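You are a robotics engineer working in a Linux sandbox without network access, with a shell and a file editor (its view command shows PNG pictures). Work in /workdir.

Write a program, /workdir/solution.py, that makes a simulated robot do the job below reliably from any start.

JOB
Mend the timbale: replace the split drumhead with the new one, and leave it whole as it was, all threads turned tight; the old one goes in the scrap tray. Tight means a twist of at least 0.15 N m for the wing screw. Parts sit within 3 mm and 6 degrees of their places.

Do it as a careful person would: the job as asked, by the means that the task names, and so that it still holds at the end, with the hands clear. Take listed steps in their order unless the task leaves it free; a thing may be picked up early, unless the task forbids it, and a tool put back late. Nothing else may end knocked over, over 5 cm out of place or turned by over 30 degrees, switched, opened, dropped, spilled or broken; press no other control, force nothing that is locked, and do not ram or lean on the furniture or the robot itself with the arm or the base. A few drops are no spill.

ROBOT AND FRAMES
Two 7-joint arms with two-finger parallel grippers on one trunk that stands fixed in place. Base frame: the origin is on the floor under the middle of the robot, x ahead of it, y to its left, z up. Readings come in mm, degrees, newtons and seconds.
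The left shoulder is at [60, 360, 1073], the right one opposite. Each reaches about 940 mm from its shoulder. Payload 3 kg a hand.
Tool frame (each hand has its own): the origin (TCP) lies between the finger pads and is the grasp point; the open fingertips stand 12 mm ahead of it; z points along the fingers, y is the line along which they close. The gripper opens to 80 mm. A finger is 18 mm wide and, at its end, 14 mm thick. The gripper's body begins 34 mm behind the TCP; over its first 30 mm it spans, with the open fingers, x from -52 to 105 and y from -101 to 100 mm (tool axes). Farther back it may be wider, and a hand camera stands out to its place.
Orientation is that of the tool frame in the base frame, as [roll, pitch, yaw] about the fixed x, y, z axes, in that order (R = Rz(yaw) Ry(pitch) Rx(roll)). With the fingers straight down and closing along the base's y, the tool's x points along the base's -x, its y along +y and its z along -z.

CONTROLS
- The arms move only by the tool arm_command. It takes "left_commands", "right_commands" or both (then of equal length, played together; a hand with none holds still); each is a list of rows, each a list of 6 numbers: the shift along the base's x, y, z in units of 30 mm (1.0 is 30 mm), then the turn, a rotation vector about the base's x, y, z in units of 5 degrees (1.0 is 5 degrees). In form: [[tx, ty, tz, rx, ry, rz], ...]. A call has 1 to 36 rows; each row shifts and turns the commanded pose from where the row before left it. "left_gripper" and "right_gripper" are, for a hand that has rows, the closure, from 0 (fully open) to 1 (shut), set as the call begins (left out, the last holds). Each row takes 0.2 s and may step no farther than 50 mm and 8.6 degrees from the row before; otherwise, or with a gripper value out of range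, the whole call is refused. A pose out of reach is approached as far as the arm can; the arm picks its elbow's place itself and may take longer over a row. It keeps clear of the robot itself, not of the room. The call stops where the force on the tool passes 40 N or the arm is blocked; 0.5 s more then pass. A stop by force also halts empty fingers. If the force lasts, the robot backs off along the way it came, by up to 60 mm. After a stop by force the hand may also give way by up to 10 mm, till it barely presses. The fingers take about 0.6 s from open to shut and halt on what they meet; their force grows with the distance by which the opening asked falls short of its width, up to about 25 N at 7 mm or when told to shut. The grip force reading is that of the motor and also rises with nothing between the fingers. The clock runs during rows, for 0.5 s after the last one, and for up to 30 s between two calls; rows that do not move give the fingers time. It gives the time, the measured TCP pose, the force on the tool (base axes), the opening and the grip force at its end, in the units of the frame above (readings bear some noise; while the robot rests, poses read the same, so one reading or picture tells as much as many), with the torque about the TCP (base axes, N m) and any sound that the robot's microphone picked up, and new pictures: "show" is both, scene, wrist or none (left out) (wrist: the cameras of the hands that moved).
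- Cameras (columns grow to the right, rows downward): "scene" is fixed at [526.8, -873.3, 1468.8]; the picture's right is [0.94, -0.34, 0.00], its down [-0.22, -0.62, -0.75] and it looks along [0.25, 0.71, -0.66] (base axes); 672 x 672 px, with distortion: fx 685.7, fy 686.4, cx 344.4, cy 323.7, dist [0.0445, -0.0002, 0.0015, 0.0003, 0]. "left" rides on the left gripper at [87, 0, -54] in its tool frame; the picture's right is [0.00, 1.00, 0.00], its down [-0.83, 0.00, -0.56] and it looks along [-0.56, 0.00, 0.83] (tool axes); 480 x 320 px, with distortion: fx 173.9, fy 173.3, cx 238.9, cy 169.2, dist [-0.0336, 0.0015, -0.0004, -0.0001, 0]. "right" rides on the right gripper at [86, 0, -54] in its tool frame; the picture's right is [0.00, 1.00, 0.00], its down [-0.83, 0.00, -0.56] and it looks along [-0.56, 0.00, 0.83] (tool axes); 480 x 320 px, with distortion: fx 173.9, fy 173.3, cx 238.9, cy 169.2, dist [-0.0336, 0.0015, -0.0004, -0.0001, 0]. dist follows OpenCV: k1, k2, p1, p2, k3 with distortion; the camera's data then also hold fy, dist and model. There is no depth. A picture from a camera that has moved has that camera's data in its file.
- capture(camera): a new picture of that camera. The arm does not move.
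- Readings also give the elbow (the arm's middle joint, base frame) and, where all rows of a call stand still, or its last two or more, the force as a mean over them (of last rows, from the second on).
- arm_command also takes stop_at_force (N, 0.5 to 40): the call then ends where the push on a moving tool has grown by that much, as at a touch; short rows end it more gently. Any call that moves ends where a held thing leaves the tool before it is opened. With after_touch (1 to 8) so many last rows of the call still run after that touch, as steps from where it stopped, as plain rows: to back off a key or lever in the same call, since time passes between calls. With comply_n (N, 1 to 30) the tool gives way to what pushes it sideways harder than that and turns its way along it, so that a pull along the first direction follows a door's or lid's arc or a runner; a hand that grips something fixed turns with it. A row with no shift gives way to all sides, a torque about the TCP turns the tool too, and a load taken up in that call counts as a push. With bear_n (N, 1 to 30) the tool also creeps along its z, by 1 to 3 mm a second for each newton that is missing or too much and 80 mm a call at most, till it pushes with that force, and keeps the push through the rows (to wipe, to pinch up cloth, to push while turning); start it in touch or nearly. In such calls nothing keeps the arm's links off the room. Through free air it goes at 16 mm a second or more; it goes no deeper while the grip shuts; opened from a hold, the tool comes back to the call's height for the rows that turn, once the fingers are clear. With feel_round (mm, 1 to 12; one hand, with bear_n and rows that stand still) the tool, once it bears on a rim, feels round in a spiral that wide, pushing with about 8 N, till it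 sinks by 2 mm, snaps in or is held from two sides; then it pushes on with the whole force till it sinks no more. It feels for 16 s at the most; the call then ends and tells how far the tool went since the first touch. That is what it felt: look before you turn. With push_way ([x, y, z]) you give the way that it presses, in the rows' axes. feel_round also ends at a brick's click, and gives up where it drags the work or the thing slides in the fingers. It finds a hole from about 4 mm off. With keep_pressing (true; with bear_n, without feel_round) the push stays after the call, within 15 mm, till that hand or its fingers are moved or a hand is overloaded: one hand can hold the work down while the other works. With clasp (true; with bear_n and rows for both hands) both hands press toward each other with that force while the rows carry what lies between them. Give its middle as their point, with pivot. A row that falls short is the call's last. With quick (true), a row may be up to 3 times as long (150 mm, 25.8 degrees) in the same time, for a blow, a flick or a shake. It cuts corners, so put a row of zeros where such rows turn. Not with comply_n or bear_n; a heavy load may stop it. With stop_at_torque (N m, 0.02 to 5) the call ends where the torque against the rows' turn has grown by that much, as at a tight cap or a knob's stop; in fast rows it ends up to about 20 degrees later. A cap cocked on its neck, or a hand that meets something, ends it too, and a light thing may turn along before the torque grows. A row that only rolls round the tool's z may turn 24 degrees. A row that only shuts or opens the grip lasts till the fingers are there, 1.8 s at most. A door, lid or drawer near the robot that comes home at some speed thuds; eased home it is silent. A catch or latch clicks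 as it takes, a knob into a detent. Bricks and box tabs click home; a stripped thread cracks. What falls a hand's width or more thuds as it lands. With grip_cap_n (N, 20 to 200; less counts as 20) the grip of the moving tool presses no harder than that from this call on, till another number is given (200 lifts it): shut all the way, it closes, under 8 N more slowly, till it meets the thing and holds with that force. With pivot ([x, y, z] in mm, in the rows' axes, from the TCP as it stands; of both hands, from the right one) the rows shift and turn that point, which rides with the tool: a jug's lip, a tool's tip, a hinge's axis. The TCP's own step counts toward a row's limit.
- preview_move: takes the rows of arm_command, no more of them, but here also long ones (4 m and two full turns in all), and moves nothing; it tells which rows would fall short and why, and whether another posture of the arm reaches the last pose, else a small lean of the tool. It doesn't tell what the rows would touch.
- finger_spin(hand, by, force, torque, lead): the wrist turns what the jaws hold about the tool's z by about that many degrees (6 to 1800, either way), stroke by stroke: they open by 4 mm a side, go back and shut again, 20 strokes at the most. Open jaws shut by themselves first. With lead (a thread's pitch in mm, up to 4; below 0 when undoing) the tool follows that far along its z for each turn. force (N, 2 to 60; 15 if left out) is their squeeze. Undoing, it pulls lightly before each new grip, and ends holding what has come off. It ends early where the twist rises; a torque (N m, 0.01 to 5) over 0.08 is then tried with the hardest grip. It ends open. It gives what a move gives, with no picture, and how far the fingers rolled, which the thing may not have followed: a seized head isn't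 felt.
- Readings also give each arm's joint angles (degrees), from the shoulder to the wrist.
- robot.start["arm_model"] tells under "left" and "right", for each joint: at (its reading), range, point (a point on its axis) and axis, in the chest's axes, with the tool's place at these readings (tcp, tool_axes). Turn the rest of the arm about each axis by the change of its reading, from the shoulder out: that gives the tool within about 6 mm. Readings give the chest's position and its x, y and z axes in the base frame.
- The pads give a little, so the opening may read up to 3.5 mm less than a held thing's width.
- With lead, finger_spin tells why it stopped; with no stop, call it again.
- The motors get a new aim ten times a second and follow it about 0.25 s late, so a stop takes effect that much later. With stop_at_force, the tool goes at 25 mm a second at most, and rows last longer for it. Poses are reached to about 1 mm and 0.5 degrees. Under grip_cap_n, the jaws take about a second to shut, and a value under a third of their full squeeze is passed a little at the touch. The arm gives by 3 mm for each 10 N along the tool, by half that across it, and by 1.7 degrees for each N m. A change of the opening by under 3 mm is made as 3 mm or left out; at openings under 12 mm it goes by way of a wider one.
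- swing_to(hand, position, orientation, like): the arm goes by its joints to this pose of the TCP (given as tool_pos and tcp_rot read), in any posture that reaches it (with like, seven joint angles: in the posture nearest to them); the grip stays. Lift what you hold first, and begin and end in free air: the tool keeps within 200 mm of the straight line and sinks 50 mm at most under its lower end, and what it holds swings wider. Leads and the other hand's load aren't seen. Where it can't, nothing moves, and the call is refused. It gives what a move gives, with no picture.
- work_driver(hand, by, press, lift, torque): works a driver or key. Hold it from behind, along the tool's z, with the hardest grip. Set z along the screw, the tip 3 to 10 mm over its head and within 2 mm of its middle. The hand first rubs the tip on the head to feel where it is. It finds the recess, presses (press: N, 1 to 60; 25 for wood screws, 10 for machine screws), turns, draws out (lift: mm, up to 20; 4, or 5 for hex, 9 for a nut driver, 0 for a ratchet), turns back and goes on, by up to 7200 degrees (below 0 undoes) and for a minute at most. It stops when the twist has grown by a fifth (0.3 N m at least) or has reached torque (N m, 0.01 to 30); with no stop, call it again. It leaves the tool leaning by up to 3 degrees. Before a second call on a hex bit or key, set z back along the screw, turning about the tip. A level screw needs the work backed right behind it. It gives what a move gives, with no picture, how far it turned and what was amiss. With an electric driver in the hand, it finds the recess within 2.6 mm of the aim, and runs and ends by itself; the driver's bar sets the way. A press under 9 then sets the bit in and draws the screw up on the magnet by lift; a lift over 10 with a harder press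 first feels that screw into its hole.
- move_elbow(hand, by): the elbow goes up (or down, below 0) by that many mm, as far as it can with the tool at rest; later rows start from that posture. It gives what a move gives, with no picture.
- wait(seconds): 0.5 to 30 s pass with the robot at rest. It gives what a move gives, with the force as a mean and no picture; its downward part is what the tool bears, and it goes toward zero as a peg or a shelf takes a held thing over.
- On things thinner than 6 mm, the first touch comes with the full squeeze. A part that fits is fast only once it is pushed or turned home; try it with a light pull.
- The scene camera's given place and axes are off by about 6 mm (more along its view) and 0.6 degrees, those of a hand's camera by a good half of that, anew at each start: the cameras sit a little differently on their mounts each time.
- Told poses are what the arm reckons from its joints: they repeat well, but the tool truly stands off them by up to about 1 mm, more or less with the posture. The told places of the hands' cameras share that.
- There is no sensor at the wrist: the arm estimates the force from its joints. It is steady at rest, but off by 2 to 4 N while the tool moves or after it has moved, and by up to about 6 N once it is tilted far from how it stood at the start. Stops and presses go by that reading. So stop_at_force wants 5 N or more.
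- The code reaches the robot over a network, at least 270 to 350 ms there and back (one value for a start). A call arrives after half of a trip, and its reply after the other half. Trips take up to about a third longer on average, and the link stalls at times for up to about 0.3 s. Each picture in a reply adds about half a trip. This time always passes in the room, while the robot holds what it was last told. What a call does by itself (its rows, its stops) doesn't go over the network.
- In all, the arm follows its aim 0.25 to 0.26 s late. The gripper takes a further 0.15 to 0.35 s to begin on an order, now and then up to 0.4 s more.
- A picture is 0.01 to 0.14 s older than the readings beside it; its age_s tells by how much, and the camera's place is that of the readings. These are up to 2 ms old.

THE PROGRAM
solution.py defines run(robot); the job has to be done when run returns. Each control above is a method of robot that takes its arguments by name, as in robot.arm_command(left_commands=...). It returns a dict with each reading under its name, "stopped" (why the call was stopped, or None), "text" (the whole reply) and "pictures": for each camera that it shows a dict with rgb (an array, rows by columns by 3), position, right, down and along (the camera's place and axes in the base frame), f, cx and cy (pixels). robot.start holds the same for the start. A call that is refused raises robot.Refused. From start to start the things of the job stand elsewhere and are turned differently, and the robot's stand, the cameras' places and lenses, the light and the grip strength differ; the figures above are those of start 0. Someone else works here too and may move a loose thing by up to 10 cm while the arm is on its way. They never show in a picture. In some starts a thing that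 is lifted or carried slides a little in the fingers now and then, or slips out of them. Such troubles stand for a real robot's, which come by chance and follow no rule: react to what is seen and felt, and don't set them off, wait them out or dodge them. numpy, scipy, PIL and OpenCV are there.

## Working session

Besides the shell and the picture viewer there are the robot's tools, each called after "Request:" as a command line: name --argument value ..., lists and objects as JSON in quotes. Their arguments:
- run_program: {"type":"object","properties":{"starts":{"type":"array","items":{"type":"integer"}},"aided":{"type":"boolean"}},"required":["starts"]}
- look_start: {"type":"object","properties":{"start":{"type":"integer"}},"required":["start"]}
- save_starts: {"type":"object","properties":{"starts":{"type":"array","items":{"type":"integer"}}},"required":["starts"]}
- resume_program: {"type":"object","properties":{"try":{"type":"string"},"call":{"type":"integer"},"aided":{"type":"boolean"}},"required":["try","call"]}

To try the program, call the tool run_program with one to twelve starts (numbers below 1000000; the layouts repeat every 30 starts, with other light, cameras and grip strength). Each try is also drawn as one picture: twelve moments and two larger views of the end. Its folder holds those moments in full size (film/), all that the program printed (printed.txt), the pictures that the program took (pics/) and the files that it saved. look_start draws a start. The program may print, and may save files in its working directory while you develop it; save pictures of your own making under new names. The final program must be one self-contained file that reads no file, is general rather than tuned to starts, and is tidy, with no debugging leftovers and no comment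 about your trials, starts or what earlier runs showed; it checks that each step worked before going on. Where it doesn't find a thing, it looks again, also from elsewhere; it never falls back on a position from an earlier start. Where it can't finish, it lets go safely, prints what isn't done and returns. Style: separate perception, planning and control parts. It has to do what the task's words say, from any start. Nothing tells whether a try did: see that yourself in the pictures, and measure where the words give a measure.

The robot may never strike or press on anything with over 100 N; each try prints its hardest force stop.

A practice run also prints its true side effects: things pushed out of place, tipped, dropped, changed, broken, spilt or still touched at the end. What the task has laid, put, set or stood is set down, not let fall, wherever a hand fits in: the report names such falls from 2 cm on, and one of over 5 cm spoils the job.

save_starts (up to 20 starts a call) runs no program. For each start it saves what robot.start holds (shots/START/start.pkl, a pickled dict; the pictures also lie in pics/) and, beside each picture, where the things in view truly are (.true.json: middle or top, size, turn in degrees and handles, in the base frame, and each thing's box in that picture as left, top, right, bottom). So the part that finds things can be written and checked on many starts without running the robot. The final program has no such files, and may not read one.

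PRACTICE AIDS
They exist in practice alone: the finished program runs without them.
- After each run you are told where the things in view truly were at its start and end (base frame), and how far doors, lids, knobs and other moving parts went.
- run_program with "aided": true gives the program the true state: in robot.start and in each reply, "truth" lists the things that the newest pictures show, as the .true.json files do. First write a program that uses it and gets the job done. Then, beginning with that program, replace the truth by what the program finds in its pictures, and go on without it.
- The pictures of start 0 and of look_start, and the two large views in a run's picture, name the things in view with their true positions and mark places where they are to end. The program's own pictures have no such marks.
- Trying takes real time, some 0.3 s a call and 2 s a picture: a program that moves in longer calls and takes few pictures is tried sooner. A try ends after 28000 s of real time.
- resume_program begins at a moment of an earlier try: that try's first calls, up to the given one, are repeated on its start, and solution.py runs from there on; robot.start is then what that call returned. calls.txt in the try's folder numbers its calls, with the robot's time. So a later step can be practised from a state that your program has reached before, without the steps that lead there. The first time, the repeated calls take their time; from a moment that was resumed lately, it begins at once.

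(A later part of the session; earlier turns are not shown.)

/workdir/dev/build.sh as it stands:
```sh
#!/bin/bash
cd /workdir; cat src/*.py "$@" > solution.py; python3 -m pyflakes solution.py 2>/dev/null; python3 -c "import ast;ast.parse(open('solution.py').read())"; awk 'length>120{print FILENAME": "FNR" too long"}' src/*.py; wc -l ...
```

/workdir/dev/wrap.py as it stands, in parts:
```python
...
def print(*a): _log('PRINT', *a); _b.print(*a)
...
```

```bash
cd /workdir; cat src/50_job*
```

```text
# ========================================================================================= the job

class Thing:
    """A thing on the bench: how to find it from afar, how to measure it from close by, and its last known pose."""

    def __init__(self, name, find, locate, height, yaws=ROUND_VIEW):
        self.name, self.find, self.locate, self.height, self.yaws = name, find, locate, height, yaws
        self.pose = None


class Repair:
    """The steps of the job. Each one checks its result, and can be begun again after trouble."""

    def __init__(self, robot):
        self.hands = [Hand(robot, "left"), Hand(robot, "right")]
        self.board, self.rails = None, None
        self.hoop = Thing("the hoop", lambda views: find_hoop(views, BENCH_LEVEL), locate_hoop, 112)
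        self.shell = Thing("the shell", lambda views: find_shell(views, self.board), locate_shell, 105)
        self.old_head = Thing("the split head", lambda views: find_head(views, self.board, True), locate_head, 125)
        self.new_head = Thing("the new head", lambda views: find_head(views, self.board, False), locate_head, 125)
        self.tray = Thing("the scrap tray", lambda views: find_tray(views, self.board), locate_tray, 190, [0])
        self.rack = Thing("the rack", lambda views: find_rack(views, self.board), locate_rack, 130, [0])
        self.to_undo, self.hoop_lifted = list(CROSSWISE), False
        self.to_start = list(CROSSWISE)
        self.misses, self.turned = dict.fromkeys(CROSSWISE, 0), dict.fromkeys(CROSSWISE, 0.0)

    def steps(self):
        return [("find the drum and the parts", self.find_things),
                ("undo the screws", self.undo_screws),
                ("take off the hoop", self.park_hoop),
                ("put the split head in the scrap tray", self.scrap_old_head),
                ("put the new head on the shell", self.seat_new_head),
                ("put the hoop back on", self.refit_hoop),
                ("start the screws in their threads", self.start_screws),
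                ("turn the screws tight", self.tighten_screws)]

    # ---- looking

    def hand_for(self, point):
        """The hand nearest to a point, after the other one has made room."""
        hand, other = sorted(self.hands, key=lambda hand: gap(shoulder(hand.side), point))
        other.go_home()
        return hand

    def search(self, *things):
        """Look round from one lookout after another until each of the things has been found."""
        for thing in things:
            thing.pose = None
        for lookout in LOOKOUTS:
            views = []
            for hand in self.hands:
                hand.go_home()
                views += hand.survey(lookout * [1, hand.side, 1], 0, [0])
            for thing in things:
                thing.pose = thing.pose or thing.find(views)
            if all(thing.pose for thing in things):
                return
        raise Trouble(" and ".join(thing.name for thing in things if not thing.pose) + " cannot be seen")

    def measure(self, thing, hand=None):
        """A thing's pose from right above it; if it is not near its last known place, it is searched for."""
        for _ in range(4):
            if thing.pose is None:
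                self.search(thing)
            known = thing.pose
            viewer = self.hand_for(shoulder(hand.side) if hand else known.p)
            if viewer.pose.tilt > 45:
                viewer.go_home()
            seen = thing.locate(viewer.survey(known.p, thing.height, thing.yaws), known)
            thing.pose = seen if seen and (self.board is None or on_bench(seen, self.board)) else None
            if thing.pose and np.linalg.norm(seen.p - known.p) < 20:
                return seen
        raise Trouble(f"{thing.name} cannot be made out")

    def ear(self, index):
        return self.hoop.pose.out(SCREW_PLACES[index] + EAR_HEIGHT * UP)

    def look_at_screw(self, index, hand, most_tilt):
        """A screw's pose from close by; if it is not seen as expected, it is looked at again from other sides."""
        screw = None
        for yaws in CLOSE_VIEWS:
            screw = locate_screw(hand.survey(self.ear(index), 74, yaws), self.ear(index))
            if screw and screw.tilt < most_tilt:
                break
            self.measure(self.hoop, hand)
        if screw is None:
            raise Trouble("a wing screw cannot be made out")
        return screw

    @contextlib.contextmanager
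    def wing(self, index, direction):
        """The nearer hand round the wing of a screw that should stand in its lug; None if it leans, and so is out."""
        hand = self.hand_for(self.ear(index))
        screw = self.look_at_screw(index, hand, most_tilt=1)
        turner = WingTurner(hand, screw, self.hoop.pose, direction) if screw.tilt < 1 else None
        yield turner
        if turner:
            turner.leave()

    # ---- the steps

    def find_things(self):
        self.search(self.hoop)
        self.board = self.measure(self.hoop).p[2] + HOOP_DEPTH - SHELL_HEIGHT
        self.search(self.new_head, self.tray, self.rack)
        self.rails = Pose(self.new_head.pose.p, self.rack.pose.R)

    def undo_screws(self):
        while self.to_undo:
            with self.wing(self.to_undo[0], UNDO) as turner:
                if turner and self.hoop_lifted:
                    turner.run_in()
                if turner:
                    turner.undo()
            self.to_undo.pop(0)

    def park_hoop(self):
        """Lifting the hoop shows whether the screws are free; if not, it is put back and they are undone again."""
        self.undo_screws()
        hand = self.hand_for(self.rack.pose.p)
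        place = parking_place(self.measure(self.rack, hand))
        hoop = self.measure(self.hoop, hand)
        self.shell.pose = self.shell.pose or shell_under(hoop, self.board)
        self.old_head.pose = self.shell.pose - HEAD_DEPTH * UP
        if not lift_hoop(hand, hoop):
            self.to_undo, self.hoop_lifted = list(CROSSWISE), True
            raise Trouble("a screw still holds the hoop")
        set_hoop_down(hand, place, leeway=6)
        self.hoop.pose = place
        if gap(self.measure(self.hoop, hand).p, place.p) > 20:
            raise Trouble("the hoop is not on the rack")

    def scrap_old_head(self):
        hand = self.hand_for(self.tray.pose.p)
        for _ in range(4):
            tray, head = self.measure(self.tray, hand), self.measure(self.old_head, hand)
            if lies_in(head, tray):
                return
            if gap(head.p, tray.p) < TRAY_WIDTH / 2:
                self.push(self.old_head, tray.p + 2 * UP)
            elif gap(head.p, self.shell.pose.p) > 8 and lies_askew(head, self.measure(self.shell, hand)):
                self.push(self.old_head, self.shell.pose.p - 14 * UP)
            else:
                pick_head(hand, head, -hand.side * 88, self.board)
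                lay_head_in_tray(hand, tray)
                self.old_head.pose = Pose(tray.p - TRAY_DEPTH * UP)
        raise Trouble("the split head does not lie in the tray")

    def seat_new_head(self):
        hand = self.hand_for(self.rack.pose.p)
        for _ in range(4):
            shell, head = self.measure(self.shell, hand), self.measure(self.new_head, hand)
            if sits_on(head, shell, HEAD_DEPTH):
                return
            if lies_askew(head, shell):
                self.push(self.new_head, shell.p - 14 * UP)
            else:
                pick_head(hand, head, course_between_rails(hand.side, head, self.rails, self.board), self.board)
                seat_head(hand, shell, self.rack.pose.yaw - hand.side * 110)
                self.new_head.pose = shell - HEAD_DEPTH * UP
        raise Trouble("the new head does not sit level on the shell")

    def push(self, head, goal):
        push_head(self.hand_for(head.pose.p + HEAD_RADIUS * heading(bearing(head.pose.p - goal))), head.pose, goal)
        head.pose = Pose(at_height(goal, head.pose.p[2]))

    def refit_hoop(self):
        hand = self.hand_for(self.rack.pose.p)
        for index in range(len(SCREW_PLACES)):
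            self.clear_foot(index, hand)
        place = self.measure(self.shell, hand) - HOOP_DEPTH * UP
        if not lift_hoop(hand, self.measure(self.hoop, hand)):
            raise Trouble("the hoop does not come up level")
        set_hoop_down(hand, place, leeway=4)
        self.hoop.pose = place
        if not sits_on(self.measure(self.hoop, hand), self.shell.pose, HOOP_DEPTH):
            raise Trouble("the hoop does not sit level on the head")

    def clear_foot(self, index, hand):
        """Stand up a screw of the parked hoop that has fallen over with its foot under the hoop."""
        for _ in range(3):
            screw = locate_screw(hand.survey(self.ear(index), 74, CLOSE_VIEWS[0]), self.ear(index))
            if screw is None or not overhangs_head(screw, self.hoop.pose):
                return
            stand_screw_up(hand, screw, self.hoop.pose, self.ear(index) - WING_TOP * UP)
            self.measure(self.hoop, hand)

    def start_screws(self):
        """A screw that has missed its lug is helped into it, and then waits for its next turn."""
        while self.to_start:
            index = self.to_start[0]
            if self.misses[index] > 12:
                raise Trouble("a screw does not find its lug")
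            self.start_screw(index)
            if index in self.to_start:
                self.misses[index] += 1
                self.to_start.append(self.to_start.pop(0))

    def start_screw(self, index):
        hand = self.hand_for(self.ear(index))
        hoop = self.measure(self.hoop, hand)
        self.shell.pose = shell_under(hoop, self.board)
        mouth = lug_mouth(self.measure(self.shell, hand), self.ear(index), self.misses[index])
        screw = self.look_at_screw(index, hand, most_tilt=60)
        astray = beside_lug(screw, mouth, leeway=0 if self.turns_idly(index) else 3)
        if astray:
            stand_screw_up(hand, astray, hoop, mouth)
            self.turned[index] = 0
            return
        self.to_start.remove(index)
        if not self.turned[index]:
            turner = WingTurner(hand, screw, hoop, DRIVE)
            self.turned[index] = 180 * HALF_TURNS_IN
            turner.spin(HALF_TURNS_IN)
            turner.leave()

    def turns_idly(self, index):
        return self.turned[index] > 1.5 * THREAD_ANGLE

    def tighten_screws(self):
        """Go round crosswise, a turn or so at a time, until every screw is found tight already."""
        for _ in range(16):
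            self.start_screws()
            if all([self.tighten_screw(index) for index in CROSSWISE]):
                return
        raise Trouble("not all of the screws get tight")

    def tighten_screw(self, index):
        """Returns whether the screw was tight already; one that proves to be out of its thread is started again."""
        with self.wing(index, DRIVE) as turner:
            angle = turner.tighten(ROUND_ANGLE) if turner else ROUND_ANGLE
        if angle >= ROUND_ANGLE:
            self.turned[index] += angle
            if not turner or self.turns_idly(index):
                self.to_start.append(index)
        return angle < 35


def insist(robot, hands, step, tries=6):
    """Do a step; after trouble, back out and begin it again."""
    for remaining in reversed(range(tries)):
        try:
            return step()
        except (Trouble, robot.Refused):
            for hand in hands:
                hand.back_out()
            if not remaining:
                raise


def run(robot):
    repair = Repair(robot)
    steps = repair.steps()
    for number, (_, step) in enumerate(steps):
        try:
            insist(robot, repair.hands, step)
        except (Trouble, robot.Refused) as trouble:
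            print(f"Stopped because {trouble}. Not done: " + "; ".join(name for name, _ in steps[number:]) + ".")
            break
    else:
        print("The timbale is mended.")
    for hand in repair.hands:
        with contextlib.suppress(Trouble, robot.Refused):
            hand.go_home()
```

```bash
cd /workdir; dev/build.sh; python3 dev/mock.py | tail -5
# unused names
python3 - <<'E'
import ast,re
src=open('/workdir/solution.py').read()
t=ast.parse(src)
names=set()
for n in ast.walk(t):
    if isinstance(n,(ast.FunctionDef,ast.ClassDef)): names.add(n.name)
for n in t.body:
    if isinstance(n,ast.Assign):
        for x in ast.walk(n.targets[0]):
            if isinstance(x,ast.Name): names.add(x.id)
for n in sorted(names):
    if len(re.findall(r'\b'+n+r'\b',src))<2: print('unused',n)
E
cat dev/wrap.py; cp -r src /tmp/src_050; dev/build.sh dev/wrap.py
```

```text
1480 solution.py
The timbale is mended.
593 1341.0500000001068
unused __matmul__
unused __sub__


# ---------------- dev wrapper
import pickle as _pk, builtins as _b, time as _t, traceback as _tb, inspect as _ins, zlib as _z
_LOG = open('log.txt', 'w'); _S = dict(truth=[], t=0, n=0, calls=0, last=None)
np.set_printoptions(precision=1, suppress=True, linewidth=250)
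def _log(*a): _b.print(f"{_S['calls']:4d} {_S['t']:7.1f}", *a, file=_LOG, flush=True)
def print(*a): _log('PRINT', *a); _b.print(*a)
def _where(): return '>'.join(f.function for f in _ins.stack(0)[::-1] if f.function not in ('insist', '<listcomp>', '<module>', 'run', '_run', '_where', 'call', '_play', '_go', 'wrapped', '<lambda>') and f.filename == _ins.stack(0)[0].filename)
class _Robot:
    def __init__(s, r): s._r = r; s.start = r.start; s.Refused = r.Refused
    def __getattr__(s, k):
        def call(**a):
            try: rep = getattr(s._r, k)(**a)
            except s._r.Refused as e: _log('REFUSED', k, e); raise
            _S['calls'] += 1; _S['t'] = rep.get('time', _S['t'])
            if rep.get('pictures') and 'truth' in rep: _S['truth'] = [t for t in rep['truth'] if 'centre' in t and 'foot_top_z' in t]
            h = a.get('hand') or a.get('camera') or ('left' if 'left_commands' in a else 'right' if 'right_commands' in a else _S['last']); _S['last'] = h
            if k == 'swing_to': _S[h] = np.array(a['position'])
            if k == 'arm_command' and h in _S: _S[h] = _S[h] + 30 * np.sum(a[h + '_commands'], 0)[:3]
            if k == 'capture':
                _S['n'] += 1; d = {x: v for x, v in rep.items() if x not in ('text',)}; d['where'] = _where()
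                d['pictures'] = {c: dict(p, rgb=cv2.imencode('.png', np.asarray(p['rgb']))[1]) for c, p in rep['pictures'].items()}
                _pk.dump(d, open(f"v{_S['n']:03d}.pkl", 'wb')); _log('.', 'pic', _S['n'], h, d['where'])
            elif h in ('left', 'right'):
                snd = [l for l in rep.get('text', '').split('\n') if 'sound' in l.lower() or 'heard' in l.lower() or 'microphone' in l.lower()]
                _log('!' if rep.get('stopped') or snd else '.', _where(), h[0], rep[h + '_tool_pos'], rep[h + '_tcp_rot'], 'o', rep[h + '_opening'], 'F', rep[h + '_wrist_force'], 'Tz', rep[h + '_torque'][2], 'q', np.round(rep[h + '_joint angles']).astype(int), (rep.get('stopped') or '')[:90], *snd, 'DR', _S.get(h, 0) - np.array(rep[h + '_tool_pos']))
            return rep
        return call
_NAMES = dict(hoop=['drum hoop'], head=['split drumhead', 'new drumhead'], screw=['wing screw'], shell=['timbale shell'], tray=['scrap tray'], rack=[])
def _truth(kind, pose):
    T = [t for t in _S['truth'] if t['name'] in _NAMES[kind]]
    if not T or pose is None: return ''
    t = min(T, key=lambda t: gap(t['centre'], pose.p)); c = np.array(t['centre'], float)
    c[2] = dict(hoop=c[2] - 10.7, head=c[2] - 5.35, screw=c[2], shell=t['foot_top_z'][1], tray=t['foot_top_z'][1])[kind]
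    per = 180 if kind == 'screw' else 90
    return f"err {pose.p - c} dyaw {0 if kind == 'head' else wrap(pose.yaw - t['yaw'], per):.1f} | true {c} tilt {t['tilt']} top {t['foot_top_z'][1]}"
def _patch(name):
    f = globals()[name]
    def wrapped(*a, **k):
        _S['depth'] = _S.get('depth', 0) + 1; t0 = _t.process_time()
        try: r = f(*a, **k)
        finally: _S['depth'] -= 1
        if not _S['depth']: _log('SEE', name, None if r is None else f'{r.p} yaw {r.yaw:.1f} tilt {r.tilt:.1f}', _truth(name.split('_')[1], r), f'cpu {_t.process_time() - t0:.1f}')
        return r
    globals()[name] = wrapped
for _n in [n for n in list(globals()) if n.split('_')[0] in ('locate', 'find') and n.split('_')[-1] in _NAMES]: _patch(_n)
def _method(cls, name):
    f = getattr(cls, name)
    def wrapped(self, *a, **k):
        r = f(self, *a, **k); _log('RES', name, r); return r
    setattr(cls, name, wrapped)
_method(Hand, 'twist'); _method(WingTurner, 'tighten')
def _trouble(self, *a): Exception.__init__(self, *a); _log('TROUBLE', *a, _where())
Trouble.__init__ = _trouble
_run = run
def run(robot):
    r = _Robot(robot)
    _pk.dump({k: v for k, v in robot.start.items() if k != 'pictures'} | {'pictures': {c: dict(p, rgb=cv2.imencode('.png', np.asarray(p['rgb']))[1]) for c, p in (robot.start.get('pictures') or {}).items()}}, open('v000.pkl', 'wb'))
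    try: _run(r)
    except Exception: _log(_tb.format_exc()); _b.print('CRASH', _tb.format_exc()[-400:])
    if 'truth' in robot.start:
        for h in ('left', 'right'):
            r.capture(camera=h)
            for t in _S['truth']: _log('END', h, t['name'], t['centre'], t['foot_top_z'], 'yaw', t['yaw'], 'tilt', t['tilt'])
1545 solution.py
```

Request:
run_program --starts '[130,131,132,133,134,135,136,137,138,139,140,141]'

```text
start 130: the program ran to its end; ended at 2669 s after 1147 calls; force stops 0; side effects: none; picture: runs/050_start130/film.png
truly, at the start (base frame, mm): new drumhead middle [825.0, 290.0, 784.0], turned -90.0 degrees; drum hoop middle [710.0, -30.0, 843.0], turned -90.0 degrees; wing screw middle [780.0, -100.0, 834.0], turned -90.0 degrees; wing screw middle [780.0, 40.0, 834.0], turned -90.0 degrees; wing screw middle [640.0, 40.0, 835.0], turned -90.0 degrees; wing screw middle [640.0, -100.0, 835.0], turned -90.0 degrees; split drumhead middle [710.0, -30.0, 836.0], turned -90.0 degrees; scrap tray top [820.0, -355.0, 753.0], turned -90.0 degrees; timbale shell middle [710.0, -30.0, 794.0], turned -90.0 degrees; scrap tray middle [820.0, -355.0, 760.0], turned -90.0 degrees; drum board middle [760.0, -30.0, 759.0], turned -90.0 degrees
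truly, at the end (base frame, mm): new drumhead middle [708.0, -39.0, 835.0], turned -119.0 degrees; drum hoop middle [707.0, -38.0, 843.0], turned -95.0 degrees; wing screw middle [771.0, -114.0, 834.0], turned -124.0 degrees; wing screw middle [782.0, 25.0, 834.0], turned -109.0 degrees; wing screw middle [643.0, 37.0, 834.0], turned -179.0 degrees; wing screw middle [631.0, -103.0, 835.0], turned 178.0 degrees; split drumhead middle [823.0, -354.0, 758.0], turned -136.0 degrees; scrap tray top [820.0, -356.0, 753.0], turned -90.0 degrees; blue synth lead middle [736.0, 555.0, 742.0]
The timbale is mended.

start 131: the program ran to its end; ended at 2475 s after 1030 calls; force stops 0; side effects: none; picture: runs/050_start131/film.png
truly, at the start (base frame, mm): new drumhead middle [825.0, 240.0, 784.0], turned -90.0 degrees; drum hoop middle [710.0, -80.0, 843.0], turned -90.0 degrees; wing screw middle [780.0, -150.0, 834.0], turned -90.0 degrees; wing screw middle [780.0, -10.0, 834.0], turned -90.0 degrees; wing screw middle [640.0, -10.0, 835.0], turned -90.0 degrees; wing screw middle [640.0, -150.0, 835.0], turned -90.0 degrees; split drumhead middle [710.0, -80.0, 836.0], turned -90.0 degrees; scrap tray top [820.0, -405.0, 753.0], turned -90.0 degrees; timbale shell middle [710.0, -80.0, 794.0], turned -90.0 degrees
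truly, at the end (base frame, mm): new drumhead middle [709.0, -81.0, 835.0], turned -115.0 degrees; drum hoop middle [710.0, -80.0, 843.0], turned -93.0 degrees; wing screw middle [777.0, -153.0, 834.0], turned -133.0 degrees; wing screw middle [783.0, -14.0, 834.0], turned -155.0 degrees; wing screw middle [644.0, -7.0, 834.0], turned 102.0 degrees; wing screw middle [637.0, -147.0, 834.0], turned 170.0 degrees; split drumhead middle [826.0, -397.0, 758.0], turned -136.0 degrees; scrap tray top [821.0, -404.0, 753.0], turned -90.0 degrees
The timbale is mended.

start 132: the program ran to its end; ended at 2250 s after 899 calls; force stops 0; side effects: none; picture: runs/050_start132/film.png
truly, at the start (base frame, mm): new drumhead middle [825.0, 290.0, 784.0], turned -90.0 degrees; drum hoop middle [710.0, -30.0, 843.0], turned -90.0 degrees; wing screw middle [780.0, -100.0, 834.0], turned -90.0 degrees; wing screw middle [780.0, 40.0, 834.0], turned -90.0 degrees; wing screw middle [640.0, 40.0, 835.0], turned -90.0 degrees; wing screw middle [640.0, -100.0, 835.0], turned -90.0 degrees; split drumhead middle [710.0, -30.0, 836.0], turned -90.0 degrees; scrap tray top [820.0, -355.0, 753.0], turned -90.0 degrees; timbale shell middle [710.0, -30.0, 794.0], turned -90.0 degrees; drum board middle [760.0, -30.0, 759.0], turned -90.0 degrees
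truly, at the end (base frame, mm): new drumhead middle [713.0, -31.0, 835.0], turned -116.0 degrees; drum hoop middle [712.0, -31.0, 843.0], turned -92.0 degrees; wing screw middle [780.0, -103.0, 834.0], turned 177.0 degrees; wing screw middle [785.0, 37.0, 834.0], turned -100.0 degrees; wing screw middle [645.0, 42.0, 834.0], turned 129.0 degrees; wing screw middle [640.0, -98.0, 834.0], turned 175.0 degrees; split drumhead middle [824.0, -352.0, 758.0], turned -135.0 degrees; scrap tray top [821.0, -355.0, 753.0], turned -90.0 degrees; blue synth lead middle [736.0, 555.0, 742.0]
The timbale is mended.

start 133: the program ran to its end; ended at 2345 s after 928 calls; force stops 0; side effects: none; picture: runs/050_start133/film.png
truly, at the start (base frame, mm): new drumhead middle [825.0, 290.0, 784.0], turned -90.0 degrees; drum hoop middle [710.0, -30.0, 843.0], turned -90.0 degrees; wing screw middle [780.0, -100.0, 834.0], turned -90.0 degrees; wing screw middle [780.0, 40.0, 834.0], turned -90.0 degrees; wing screw middle [640.0, 40.0, 835.0], turned -90.0 degrees; wing screw middle [640.0, -100.0, 835.0], turned -90.0 degrees; split drumhead middle [710.0, -30.0, 836.0], turned -90.0 degrees; scrap tray top [820.0, -355.0, 753.0], turned -90.0 degrees; timbale shell middle [710.0, -30.0, 794.0], turned -90.0 degrees; drum board middle [760.0, -30.0, 759.0], turned -90.0 degrees
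truly, at the end (base frame, mm): new drumhead middle [710.0, -35.0, 835.0], turned -116.0 degrees; drum hoop middle [709.0, -35.0, 843.0], turned -92.0 degrees; wing screw middle [778.0, -106.0, 834.0], turned -123.0 degrees; wing screw middle [782.0, 34.0, 834.0], turned -89.0 degrees; wing screw middle [642.0, 38.0, 834.0], turned 142.0 degrees; wing screw middle [638.0, -102.0, 834.0], turned 133.0 degrees; split drumhead middle [826.0, -352.0, 758.0], turned -134.0 degrees; scrap tray top [821.0, -355.0, 753.0], turned -90.0 degrees; blue synth lead middle [736.0, 555.0, 742.0]
The timbale is mended.

start 134: the program ran to its end; ended at 2643 s after 1059 calls; force stops 0; side effects: none; picture: runs/050_start134/film.png
truly, at the start (base frame, mm): new drumhead middle [825.0, 290.0, 784.0], turned -90.0 degrees; drum hoop middle [710.0, -30.0, 843.0], turned -90.0 degrees; wing screw middle [780.0, -100.0, 834.0], turned -90.0 degrees; wing screw middle [780.0, 40.0, 834.0], turned -90.0 degrees; wing screw middle [640.0, 40.0, 835.0], turned -90.0 degrees; wing screw middle [640.0, -100.0, 835.0], turned -90.0 degrees; split drumhead middle [710.0, -30.0, 836.0], turned -90.0 degrees; scrap tray top [820.0, -355.0, 753.0], turned -90.0 degrees; timbale shell middle [710.0, -30.0, 794.0], turned -90.0 degrees; drum board middle [760.0, -30.0, 759.0], turned -90.0 degrees
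truly, at the end (base frame, mm): new drumhead middle [705.0, -31.0, 835.0], turned -113.0 degrees; drum hoop middle [705.0, -31.0, 843.0], turned -90.0 degrees; wing screw middle [774.0, -101.0, 834.0], turned -178.0 degrees; wing screw middle [775.0, 39.0, 834.0], turned -117.0 degrees; wing screw middle [635.0, 40.0, 834.0], turned -149.0 degrees; wing screw middle [634.0, -100.0, 834.0], turned 148.0 degrees; split drumhead middle [826.0, -352.0, 758.0], turned -135.0 degrees; scrap tray top [821.0, -354.0, 753.0], turned -90.0 degrees; blue synth lead middle [736.0, 555.0, 742.0]
The timbale is mended.

start 135: the program ran to its end; ended at 2315 s after 899 calls; force stops 0; side effects: none; picture: runs/050_start135/film.png
truly, at the start (base frame, mm): new drumhead middle [825.0, 290.0, 784.0], turned -90.0 degrees; drum hoop middle [710.0, -30.0, 843.0], turned -90.0 degrees; wing screw middle [780.0, -100.0, 834.0], turned -90.0 degrees; wing screw middle [780.0, 40.0, 834.0], turned -90.0 degrees; wing screw middle [640.0, 40.0, 835.0], turned -90.0 degrees; wing screw middle [640.0, -100.0, 835.0], turned -90.0 degrees; split drumhead middle [710.0, -30.0, 836.0], turned -90.0 degrees; scrap tray top [820.0, -355.0, 753.0], turned -90.0 degrees; timbale shell middle [710.0, -30.0, 794.0], turned -90.0 degrees; drum board middle [760.0, -30.0, 759.0], turned -90.0 degrees
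truly, at the end (base frame, mm): new drumhead middle [707.0, -27.0, 835.0], turned -113.0 degrees; drum hoop middle [708.0, -27.0, 843.0], turned -89.0 degrees; wing screw middle [778.0, -96.0, 834.0], turned -107.0 degrees; wing screw middle [777.0, 44.0, 834.0], turned -77.0 degrees; wing screw middle [637.0, 42.0, 834.0], turned 92.0 degrees; wing screw middle [638.0, -98.0, 834.0], turned 174.0 degrees; split drumhead middle [824.0, -353.0, 758.0], turned -134.0 degrees; scrap tray top [820.0, -355.0, 753.0], turned -90.0 degrees; blue synth lead middle [736.0, 555.0, 742.0]
The timbale is mended.

start 136: the program ran to its end; ended at 2302 s after 924 calls; force stops 0; side effects: none; picture: runs/050_start136/film.png
truly, at the start (base frame, mm): new drumhead middle [825.0, 240.0, 784.0], turned -90.0 degrees; drum hoop middle [710.0, -80.0, 843.0], turned -90.0 degrees; wing screw middle [780.0, -150.0, 834.0], turned -90.0 degrees; wing screw middle [780.0, -10.0, 834.0], turned -90.0 degrees; wing screw middle [640.0, -10.0, 835.0], turned -90.0 degrees; wing screw middle [640.0, -150.0, 835.0], turned -90.0 degrees; split drumhead middle [710.0, -80.0, 836.0], turned -90.0 degrees; scrap tray top [820.0, -405.0, 753.0], turned -90.0 degrees; timbale shell middle [710.0, -80.0, 794.0], turned -90.0 degrees; scrap tray middle [820.0, -405.0, 760.0], turned -90.0 degrees
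truly, at the end (base frame, mm): new drumhead middle [706.0, -79.0, 835.0], turned -114.0 degrees; drum hoop middle [705.0, -79.0, 843.0], turned -94.0 degrees; wing screw middle [771.0, -153.0, 834.0], turned 168.0 degrees; wing screw middle [779.0, -13.0, 834.0], turned -136.0 degrees; wing screw middle [640.0, -5.0, 834.0], turned 100.0 degrees; wing screw middle [631.0, -144.0, 834.0], turned 166.0 degrees; split drumhead middle [826.0, -402.0, 758.0], turned -134.0 degrees; scrap tray top [821.0, -404.0, 753.0], turned -90.0 degrees; blue synth lead middle [736.0, 505.0, 742.0]
The timbale is mended.

start 137: the program ran to its end; ended at 2459 s after 940 calls; force stops 0; side effects: none; picture: runs/050_start137/film.png
truly, at the start (base frame, mm): new drumhead middle [825.0, 340.0, 784.0], turned -90.0 degrees; drum hoop middle [710.0, 20.0, 843.0], turned -90.0 degrees; wing screw middle [780.0, -50.0, 834.0], turned -90.0 degrees; wing screw middle [780.0, 90.0, 834.0], turned -90.0 degrees; wing screw middle [640.0, 90.0, 835.0], turned -90.0 degrees; wing screw middle [640.0, -50.0, 835.0], turned -90.0 degrees; split drumhead middle [710.0, 20.0, 836.0], turned -90.0 degrees; scrap tray top [820.0, -305.0, 753.0], turned -90.0 degrees; timbale shell middle [710.0, 20.0, 794.0], turned -90.0 degrees; scrap tray middle [820.0, -305.0, 760.0], turned -90.0 degrees; drum board middle [760.0, 20.0, 759.0], turned -90.0 degrees
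truly, at the end (base frame, mm): new drumhead middle [719.0, 16.0, 835.0], turned -119.0 degrees; drum hoop middle [719.0, 17.0, 843.0], turned -91.0 degrees; wing screw middle [788.0, -55.0, 834.0], turned -126.0 degrees; wing screw middle [791.0, 85.0, 834.0], turned -93.0 degrees; wing screw middle [651.0, 87.0, 834.0], turned 139.0 degrees; wing screw middle [648.0, -53.0, 835.0], turned -180.0 degrees; split drumhead middle [826.0, -300.0, 758.0], turned -135.0 degrees; scrap tray top [821.0, -305.0, 753.0], turned -90.0 degrees; microphone plug middle [512.0, -850.0, 1126.0], turned 180.0 degrees; orange synth lead middle [736.0, -565.0, 742.0]
The timbale is mended.

start 138: the program ran to its end; ended at 2338 s after 952 calls; force stops 0; side effects: none; picture: runs/050_start138/film.png
truly, at the start (base frame, mm): new drumhead middle [825.0, 290.0, 784.0], turned -90.0 degrees; drum hoop middle [710.0, -30.0, 843.0], turned -90.0 degrees; wing screw middle [780.0, -100.0, 834.0], turned -90.0 degrees; wing screw middle [780.0, 40.0, 834.0], turned -90.0 degrees; wing screw middle [640.0, 40.0, 835.0], turned -90.0 degrees; wing screw middle [640.0, -100.0, 835.0], turned -90.0 degrees; split drumhead middle [710.0, -30.0, 836.0], turned -90.0 degrees; scrap tray top [820.0, -355.0, 753.0], turned -90.0 degrees; timbale shell middle [710.0, -30.0, 794.0], turned -90.0 degrees; drum board middle [760.0, -30.0, 759.0], turned -90.0 degrees
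truly, at the end (base frame, mm): new drumhead middle [709.0, -24.0, 835.0], turned -115.0 degrees; drum hoop middle [709.0, -24.0, 843.0], turned -90.0 degrees; wing screw middle [780.0, -94.0, 834.0], turned -121.0 degrees; wing screw middle [780.0, 46.0, 834.0], turned -107.0 degrees; wing screw middle [640.0, 46.0, 834.0], turned 141.0 degrees; wing screw middle [640.0, -94.0, 834.0], turned 173.0 degrees; split drumhead middle [826.0, -351.0, 758.0], turned -134.0 degrees; scrap tray top [821.0, -354.0, 753.0], turned -90.0 degrees
The timbale is mended.

start 139: the program ran to its end; ended at 2496 s after 1006 calls; force stops 0; side effects: none; picture: runs/050_start139/film.png
truly, at the start (base frame, mm): new drumhead middle [825.0, 290.0, 784.0], turned -90.0 degrees; drum hoop middle [710.0, -30.0, 843.0], turned -90.0 degrees; wing screw middle [780.0, -100.0, 834.0], turned -90.0 degrees; wing screw middle [780.0, 40.0, 834.0], turned -90.0 degrees; wing screw middle [640.0, 40.0, 835.0], turned -90.0 degrees; wing screw middle [640.0, -100.0, 835.0], turned -90.0 degrees; split drumhead middle [710.0, -30.0, 836.0], turned -90.0 degrees; scrap tray top [820.0, -355.0, 753.0], turned -90.0 degrees; timbale shell middle [710.0, -30.0, 794.0], turned -90.0 degrees; drum board middle [760.0, -30.0, 759.0], turned -90.0 degrees; scrap tray middle [820.0, -355.0, 760.0], turned -90.0 degrees
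truly, at the end (base frame, mm): new drumhead middle [716.0, -35.0, 835.0], turned -116.0 degrees; drum hoop middle [717.0, -34.0, 843.0], turned -93.0 degrees; wing screw middle [782.0, -109.0, 834.0], turned -124.0 degrees; wing screw middle [789.0, 31.0, 834.0], turned -50.0 degrees; wing screw middle [650.0, 38.0, 834.0], turned 135.0 degrees; wing screw middle [643.0, -102.0, 834.0], turned 142.0 degrees; split drumhead middle [826.0, -351.0, 758.0], turned -135.0 degrees; scrap tray top [821.0, -355.0, 753.0], turned -90.0 degrees; blue synth lead middle [736.0, 555.0, 742.0]
The timbale is mended.

start 140: the program ran to its end; ended at 3553 s after 1450 calls; force stops 0; side effects: none; picture: runs/050_start140/film.png
truly, at the start (base frame, mm): new drumhead middle [825.0, 190.0, 784.0], turned -90.0 degrees; drum hoop middle [710.0, -130.0, 843.0], turned -90.0 degrees; wing screw middle [780.0, -200.0, 834.0], turned -90.0 degrees; wing screw middle [780.0, -60.0, 834.0], turned -90.0 degrees; wing screw middle [640.0, -60.0, 835.0], turned -90.0 degrees; wing screw middle [640.0, -200.0, 835.0], turned -90.0 degrees; split drumhead middle [710.0, -130.0, 836.0], turned -90.0 degrees; scrap tray top [820.0, -455.0, 753.0], turned -90.0 degrees; timbale shell middle [710.0, -130.0, 794.0], turned -90.0 degrees; drum board middle [760.0, -130.0, 759.0], turned -90.0 degrees; scrap tray middle [820.0, -455.0, 760.0], turned -90.0 degrees
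truly, at the end (base frame, mm): new drumhead middle [702.0, -139.0, 835.0], turned -113.0 degrees; drum hoop middle [702.0, -140.0, 843.0], turned -92.0 degrees; wing screw middle [769.0, -211.0, 834.0], turned 20.0 degrees; wing screw middle [774.0, -71.0, 834.0], turned -121.0 degrees; wing screw middle [634.0, -66.0, 834.0], turned 86.0 degrees; wing screw middle [629.0, -206.0, 835.0], turned 168.0 degrees; split drumhead middle [823.0, -454.0, 758.0], turned -135.0 degrees; scrap tray top [820.0, -455.0, 753.0], turned -90.0 degrees; blue synth lead middle [736.0, 455.0, 742.0]
The timbale is mended.

start 141: the program ran to its end; ended at 2600 s after 1085 calls; force stops 0; side effects: none; picture: runs/050_start141/film.png
truly, at the start (base frame, mm): new drumhead middle [825.0, 290.0, 784.0], turned -90.0 degrees; drum hoop middle [710.0, -30.0, 843.0], turned -90.0 degrees; wing screw middle [780.0, -100.0, 834.0], turned -90.0 degrees; wing screw middle [780.0, 40.0, 834.0], turned -90.0 degrees; wing screw middle [640.0, 40.0, 835.0], turned -90.0 degrees; wing screw middle [640.0, -100.0, 835.0], turned -90.0 degrees; split drumhead middle [710.0, -30.0, 836.0], turned -90.0 degrees; scrap tray top [820.0, -355.0, 753.0], turned -90.0 degrees; timbale shell middle [710.0, -30.0, 794.0], turned -90.0 degrees; drum board middle [760.0, -30.0, 759.0], turned -90.0 degrees
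truly, at the end (base frame, mm): new drumhead middle [712.0, -32.0, 835.0], turned -115.0 degrees; drum hoop middle [713.0, -31.0, 843.0], turned -90.0 degrees; wing screw middle [782.0, -103.0, 834.0], turned -122.0 degrees; wing screw middle [783.0, 37.0, 834.0], turned -103.0 degrees; wing screw middle [643.0, 38.0, 834.0], turned 105.0 degrees; wing screw middle [642.0, -102.0, 835.0], turned 179.0 degrees; split drumhead middle [823.0, -350.0, 758.0], turned -134.0 degrees; scrap tray top [821.0, -355.0, 753.0], turned -90.0 degrees; blue synth lead middle [736.0, 555.0, 742.0]
The timbale is mended.
```

```bash
cd /workdir; for r in runs/050_start*; do echo "== $r  troubles $(grep -cE 'TROUBLE|REFUSED' $r/log.txt) sounds $(grep -ciE 'crack|thud' $r/log.txt) standups $(grep -c 'stand_screw_up>follow' $r/log.txt) nontight-stops $(grep ' ! ' $r/log.txt | grep -vc tighten)"; grep -E 'TROUBLE|REFUSED' $r/log.txt | cut -c1-220; done; cat dev/tw.py; for r in runs/050_start*; do python3 dev/tw.py $r | tail -1 | cut -c1-250; done
```

```text
== runs/050_start130  troubles 0 sounds 0 standups 3 nontight-stops 0
== runs/050_start131  troubles 0 sounds 0 standups 0 nontight-stops 0
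== runs/050_start132  troubles 0 sounds 0 standups 0 nontight-stops 0
== runs/050_start133  troubles 0 sounds 0 standups 2 nontight-stops 0
== runs/050_start134  troubles 2 sounds 0 standups 4 nontight-stops 1
 212   632.6 TROUBLE the left hand met something in its way park_hoop>lift_hoop><genexpr>>feel>advance>_check_arrival>_trouble
 213   634.1 TROUBLE the hoop slipped out of the fingers park_hoop>set_hoop_down>carry>_trouble
== runs/050_start135  troubles 0 sounds 0 standups 1 nontight-stops 0
== runs/050_start136  troubles 0 sounds 0 standups 0 nontight-stops 0
== runs/050_start137  troubles 0 sounds 0 standups 1 nontight-stops 0
== runs/050_start138  troubles 0 sounds 0 standups 0 nontight-stops 0
== runs/050_start139  troubles 0 sounds 0 standups 2 nontight-stops 0
== runs/050_start140  troubles 5 sounds 0 standups 6 nontight-stops 1
 345   970.0 TROUBLE the hoop does not go down level refit_hoop>set_hoop_down>_trouble
 421  1169.1 TROUBLE the hoop does not go down level refit_hoop>set_hoop_down>_trouble
 505  1381.4 TROUBLE the hoop does not sit level on the head refit_hoop>_trouble
 547  1495.5 TROUBLE the left hand met something in its way refit_hoop>lift_hoop><genexpr>>feel>advance>_check_arrival>_trouble
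 550  1500.5 TROUBLE the hoop slipped out of the fingers refit_hoop>set_hoop_down>carry>_trouble
== runs/050_start141  troubles 0 sounds 0 standups 2 nontight-stops 0
import re,sys
for run in sys.argv[1:]:
    L=open(f'/workdir/runs/{run}/log.txt').read().split('\n'); out=[]; tw=[]; res=[]
    for l in L:
        m=re.match(r'\s*(\d+)\s+[\d.]+ ([.!]) (\S+) ([lr]) (\[.*?\]) (\[.*?\]) o (\S+) F (\[.*?\]) Tz (\S+)',l)
        if m and 'tighten>' in m[3]:
            p=eval(m[5]); yaw=eval(m[6])[2]
            if m[3].endswith('twist') and float(m[7])<20: last=(round(yaw),float(m[7]))
        if 'RES twist' in l:
            tw.append(float(l.split()[-1]))
            if len(tw)==2: out.append(f'{last[0]}:{tw[0]:.2f}-{tw[1]:.2f}={tw[0]-tw[1]:.2f}(o{last[1]})'); tw=[]
        if 'RES tighten' in l:
            res.append(f'  ({p[0]:.0f},{p[1]:.0f}) turned {float(l.split()[-1]):.0f} '+' '.join(out)); out=[]
    print(run); print('\n'.join(r for r in res if ':' in r))Traceback (most recent call last):
  File "/workdir/dev/tw.py", line 3, in <module>
    L=open(f'/workdir/runs/{run}/log.txt').read().split('\n'); out=[]; tw=[]; res=[]
      ~~~~^^^^^^^^^^^^^^^^^^^^^^^^^^^^^^^^
FileNotFoundError: [Errno 2] No such file or directory: '/workdir/runs/runs/050_start130/log.txt'
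Traceback (most recent call last):
  File "/workdir/dev/tw.py", line 3, in <module>
    L=open(f'/workdir/runs/{run}/log.txt').read().split('\n'); out=[]; tw=[]; res=[]
      ~~~~^^^^^^^^^^^^^^^^^^^^^^^^^^^^^^^^
FileNotFoundError: [Errno 2] No such file or directory: '/workdir/runs/runs/050_start131/log.txt'
Traceback (most recent call last):
  File "/workdir/dev/tw.py", line 3, in <module>
    L=open(f'/workdir/runs/{run}/log.txt').read().split('\n'); out=[]; tw=[]; res=[]
      ~~~~^^^^^^^^^^^^^^^^^^^^^^^^^^^^^^^^
FileNotFoundError: [Errno 2] No such file or directory: '/workdir/runs/runs/050_start132/log.txt'
Traceback (most recent call last):
  File "/workdir/dev/tw.py", line 3, in <module>
    L=open(f'/workdir/runs/{run}/log.txt').read().split('\n'); out=[]; tw=[]; res=[]
      ~~~~^^^^^^^^^^^^^^^^^^^^^^^^^^^^^^^^
FileNotFoundError: [Errno 2] No such file or directory: '/workdir/runs/runs/050_start133/log.txt'
Traceback (most recent call last):
  File "/workdir/dev/tw.py", line 3, in <module>
    L=open(f'/workdir/runs/{run}/log.txt').read().split('\n'); out=[]; tw=[]; res=[]
      ~~~~^^^^^^^^^^^^^^^^^^^^^^^^^^^^^^^^
FileNotFoundError: [Errno 2] No such file or directory: '/workdir/runs/runs/050_start134/log.txt'
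Traceback (most recent call last):
  File "/workdir/dev/tw.py", line 3, in <module>
    L=open(f'/workdir/runs/{run}/log.txt').read().split('\n'); out=[]; tw=[]; res=[]
      ~~~~^^^^^^^^^^^^^^^^^^^^^^^^^^^^^^^^
FileNotFoundError: [Errno 2] No such file or directory: '/workdir/runs/runs/050_start135/log.txt'
Traceback (most recent call last):
  File "/workdir/dev/tw.py", line 3, in <module>
    L=open(f'/workdir/runs/{run}/log.txt').read().split('\n'); out=[]; tw=[]; res=[]
      ~~~~^^^^^^^^^^^^^^^^^^^^^^^^^^^^^^^^
FileNotFoundError: [Errno 2] No such file or directory: '/workdir/runs/runs/050_start136/log.txt'
Traceback (most recent call last):
  File "/workdir/dev/tw.py", line 3, in <module>
    L=open(f'/workdir/runs/{run}/log.txt').read().split('\n'); out=[]; tw=[]; res=[]
      ~~~~^^^^^^^^^^^^^^^^^^^^^^^^^^^^^^^^
FileNotFoundError: [Errno 2] No such file or directory: '/workdir/runs/runs/050_start137/log.txt'
Traceback (most recent call last):
  File "/workdir/dev/tw.py", line 3, in <module>
    L=open(f'/workdir/runs/{run}/log.txt').read().split('\n'); out=[]; tw=[]; res=[]
      ~~~~^^^^^^^^^^^^^^^^^^^^^^^^^^^^^^^^
FileNotFoundError: [Errno 2] No such file or directory: '/workdir/runs/runs/050_start138/log.txt'
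Traceback (most recent call last):
  File "/workdir/dev/tw.py", line 3, in <module>
    L=open(f'/workdir/runs/{run}/log.txt').read().split('\n'); out=[]; tw=[]; res=[]
      ~~~~^^^^^^^^^^^^^^^^^^^^^^^^^^^^^^^^
FileNotFoundError: [Errno 2] No such file or directory: '/workdir/runs/runs/050_start139/log.txt'
Traceback (most recent call last):
  File "/workdir/dev/tw.py", line 3, in <module>
    L=open(f'/workdir/runs/{run}/log.txt').read().split('\n'); out=[]; tw=[]; res=[]
      ~~~~^^^^^^^^^^^^^^^^^^^^^^^^^^^^^^^^
FileNotFoundError: [Errno 2] No such file or directory: '/workdir/runs/runs/050_start140/log.txt'
Traceback (most recent call last):
  File "/workdir/dev/tw.py", line 3, in <module>
    L=open(f'/workdir/runs/{run}/log.txt').read().split('\n'); out=[]; tw=[]; res=[]
      ~~~~^^^^^^^^^^^^^^^^^^^^^^^^^^^^^^^^
FileNotFoundError: [Errno 2] No such file or directory: '/workdir/runs/runs/050_start141/log.txt'
```

```bash
cd /workdir; cat dev/lg.sh; W=230 dev/lg.sh 050_start134 196 250
```

```text
#!/bin/bash
# usage: lg.sh run from to [pattern]
awk -v a=$2 -v b=$3 '$1>=a && $1<=b' /workdir/runs/$1/log.txt | grep -E "${4:-SEE|RES|TROUBLE|REFUSED| ! |PRINT}" | grep -v ' pic ' | sed -E 's/ cpu [0-9.]+//; s/ +/ /g; s/\[ /[/g; s/\. /.0 /g; s/([0-9]\.[0-9]{2})[0-9]+/\1/g; s/[a-z_]+>([a-z_]+>[a-z_]+>[a-z_]+ )/\1/; s/[a-z_]+>([a-z_]+>[a-z_]+>[a-z_]+ )/\1/; s/[a-z_]+>([a-z_]+>[a-z_]+>[a-z_]+ )/\1/; s/, /,/g' | cut -c1-${W:-170}
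 199 602.5 SEE locate_rack [643.1 255.6 778.8] yaw 0.0 tilt 0.0 
 205 612.8 SEE locate_hoop [708.2 -30.0 830.9] yaw -0.0 tilt 0.1 
 212 632.6 ! park_hoop>lift_hoop><genexpr>>feel>advance l [721.2,49.9,904.7] [-179.9,0.2,171.0] o 0.0 F [2.9,-1.0,0.9] Tz -0.09 q [17 43 10 80 -8 57 20] stopped in row 4 (left hand): the held thing left the tool; the commanded pos
 212 632.6 TROUBLE the left hand met something in its way park_hoop>lift_hoop><genexpr>>feel>advance>_check_arrival>_trouble
 213 634.1 TROUBLE the hoop slipped out of the fingers park_hoop>set_hoop_down>carry>_trouble
 217 639.2 SEE locate_rack [643.1 254.6 778.8] yaw 0.4 tilt 0.0 
 223 649.5 SEE locate_hoop [708.5 -29.3 830.5] yaw -0.1 tilt 0.3 
 242 690.8 SEE locate_hoop [648.5 254.8 777.9] yaw 0.7 tilt 0.5 
 246 704.0 SEE locate_tray [821.9 -356.1 770.8] yaw -0.1 tilt 0.0 
```

```bash
cd /workdir; W=215 dev/lg.sh 050_start140 300 356 | grep -v ' pic '
```

```text
 304 858.9 SEE locate_screw [720.7 225.0 785.3] yaw 151.1 tilt 0.0 
 310 875.1 SEE locate_screw [580.0 225.5 780.6] yaw 155.8 tilt 0.0 
 316 891.2 SEE locate_screw [579.2 85.0 780.7] yaw 150.2 tilt 0.0 
 322 907.2 SEE locate_screw [719.5 79.4 785.6] yaw 139.1 tilt 0.0 
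 328 921.4 SEE locate_shell [708.2 -131.3 838.9] yaw -0.7 tilt 0.0 
 334 937.6 SEE locate_hoop [649.7 153.4 778.2] yaw -1.1 tilt 1.0 
 345 970.0 TROUBLE the hoop does not go down level refit_hoop>set_hoop_down>_trouble
```

```bash
cd /workdir; W=200 dev/lg.sh 050_start134 205 242 '.' | grep -v survey
```

```text
 205 612.8 SEE locate_hoop [708.2 -30.0 830.9] yaw -0.0 tilt 0.1 
 206 622.4 .0 park_hoop>lift_hoop>move l [720.1,49.9,915.9] [180.0,0.4,171.2] o 23.9 F [2.1,-0.6,1.4] Tz 0.02 q [17 42 11 81 -9 58 21] DR [1.0 -0.8 -0.6]
 207 623.9 .0 park_hoop>lift_hoop>advance l [721.4,49.8,875.8] [179.8,0.0,170.7] o 23.9 F [1.5,-0.5,1.2] Tz -0.13 q [17 46 10 80 -9 55 21] DR [0.5 -0.6 -1.8]
 208 625.7 .0 park_hoop>lift_hoop>advance l [721.0,49.8,854.2] [179.8,-0.1,170.7] o 23.9 F [1.5,-0.5,0.4] Tz 0.1 q [18 47 10 80 -9 53 21] DR [0.5 -0.4 -1.5]
 209 627.3 .0 park_hoop>lift_hoop>jaws l [721.1,49.8,854.1] [179.9,0.0,171.2] o 1.8 F [1.6,-1.2,1.5] Tz 0.03 q [18 47 10 80 -9 53 21] DR [0.4 -0.4 -1.4]
 210 629.6 .0 park_hoop>lift_hoop><genexpr>>feel>advance l [720.5,50.5,878.1] [179.8,0.2,170.7] o 1.8 F [2.3,-0.1,-1.7] Tz -0.11 q [17 45 10 81 -9 55 21] DR [0.8 -1.0 -0.9]
 211 631.2 .0 park_hoop>lift_hoop><genexpr>>feel>advance l [720.9,49.9,890.7] [-179.9,0.1,171.0] o 1.8 F [1.9,-1.4,-1.9] Tz -0.07 q [17 44 10 80 -9 56 21] DR [0.8 -0.9 -1.1]
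 212 632.6 ! park_hoop>lift_hoop><genexpr>>feel>advance l [721.2,49.9,904.7] [-179.9,0.2,171.0] o 0.0 F [2.9,-1.0,0.9] Tz -0.09 q [17 43 10 80 -8 57 20] stopped in row 4 (left hand): the held thing le
 212 632.6 TROUBLE the left hand met something in its way park_hoop>lift_hoop><genexpr>>feel>advance>_check_arrival>_trouble
 213 634.1 .0 set_hoop_down>carry>advance l [721.4,50.2,939.9] [-179.9,0.1,171.0] o 0.0 F [2.2,0.3,0.6] Tz -0.04 q [17 40 11 79 -8 61 20] DR [0.4 -1.1 -1.4]
 213 634.1 TROUBLE the hoop slipped out of the fingers park_hoop>set_hoop_down>carry>_trouble
 214 635.5 .0 back_out>jaws l [721.3,50.1,939.7] [-179.9,0.1,171.0] o 35.9 F [2.4,0.3,0.5] Tz -0.04 q [17 40 11 79 -8 61 20] DR [0.5 -1.0 -1.2]
 215 637.0 .0 back_out>rise>move l [721.5,50.6,1019.7] [-179.9,0.1,171.0] o 35.9 F [2.0,-0.7,0.2] Tz -0.23 q [17 36 11 74 -7 70 20] DR [0.3 -1.5 -0.9]
 217 639.2 SEE locate_rack [643.1 254.6 778.8] yaw 0.4 tilt 0.0 
 223 649.5 SEE locate_hoop [708.5 -29.3 830.5] yaw -0.1 tilt 0.3 
 224 657.1 .0 park_hoop>lift_hoop>move l [721.3,50.0,913.9] [-179.6,0.0,171.1] o 23.7 F [1.7,-1.2,1.3] Tz -0.05 q [18 42 9 80 -7 58 20] DR [-0.3 -1.3 -1.5]
 225 658.7 .0 park_hoop>lift_hoop>advance l [720.7,51.3,872.8] [-179.6,0.0,170.9] o 23.7 F [0.9,1.3,0.7] Tz 0.04 q [18 45 9 81 -7 54 20] DR [0.4 -1.9 -0.7]
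 226 660.3 .0 park_hoop>lift_hoop>advance l [721.3,50.5,853.5] [-179.8,-0.4,170.9] o 23.7 F [2.1,-0.3,1.4] Tz 0.06 q [18 48 9 80 -8 54 20] DR [0.5 -1.6 -0.6]
 227 661.7 .0 park_hoop>lift_hoop>jaws l [721.3,50.5,853.6] [-179.8,-0.4,170.8] o 1.8 F [1.6,0.4,2.4] Tz 0.07 q [18 48 9 80 -8 54 20] DR [0.5 -1.6 -0.7]
 228 663.8 .0 park_hoop>lift_hoop><genexpr>>feel>advance l [721.6,51.0,877.1] [-179.8,-0.1,170.8] o 1.8 F [1.4,-2.0,-2.2] Tz -0.22 q [18 45 9 80 -8 55 20] DR [0.2 -1.8 -0.3]
 229 665.4 .0 park_hoop>lift_hoop><genexpr>>feel>advance l [721.2,50.3,890.1] [-179.8,-0.1,170.8] o 1.8 F [2.1,-1.9,-5.0] Tz -0.32 q [18 44 9 80 -7 56 20] DR [0.4 -1.3 -0.8]
 230 667.0 .0 park_hoop>lift_hoop><genexpr>>feel>advance l [722.1,50.5,903.8] [-179.8,-0.1,170.8] o 1.8 F [2.4,-0.9,-2.1] Tz -0.29 q [18 43 9 80 -7 58 20] DR [-0.3 -1.1 -1.0 ]
 231 668.4 .0 set_hoop_down>carry>advance l [721.3,50.9,938.6] [-179.8,-0.1,170.8] o 1.8 F [2.0,-0.3,-2.0] Tz -0.1 q [18 40 9 79 -7 61 19] DR [0.5 -1.5 -0.8]
 232 672.3 .0 set_hoop_down>carry>advance l [661.3,333.6,938.5] [-178.9,0.0,171.5] o 1.8 F [1.6,-0.6,-3.0] Tz -0.11 q [-3 18 5 115 -1 47 -6] DR [0.4 -0.3 -0.5]
 233 674.9 .0 set_hoop_down>carry>advance l [661.9,334.7,824.1] [-178.5,0.1,171.5] o 1.8 F [1.0,-0.5,-1.4] Tz -0.09 q [-4 31 6 116 -3 34 -5] DR [-0.3 -0.2 -0.3]
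 234 677.9 .0 set_hoop_down>feel>advance l [660.0,334.8,802.5] [-178.5,0.0,171.5] o 1.8 F [1.3,-1.1,-1.1] Tz -0.01 q [-3 33 6 115 -3 32 -5] DR [1.0 -0.2 -0.4]
 235 679.4 .0 park_hoop>set_hoop_down>jaws l [660.4,335.0,802.5] [-178.7,-0.4,171.5] o 23.9 F [1.4,-0.7,-0.2] Tz -0.06 q [-3 33 5 115 -3 33 -5] DR [0.6 -0.4 -0.4]
 236 681.2 .0 park_hoop>set_hoop_down>move l [660.6,335.5,862.4] [-178.7,-0.4,171.5] o 23.9 F [0.5,-1.1,0.6] Tz -0.36 q [-4 26 6 116 -2 39 -5] DR [0.4 -0.9 -0.3]
 242 690.8 SEE locate_hoop [648.5 254.8 777.9] yaw 0.7 tilt 0.5 
```

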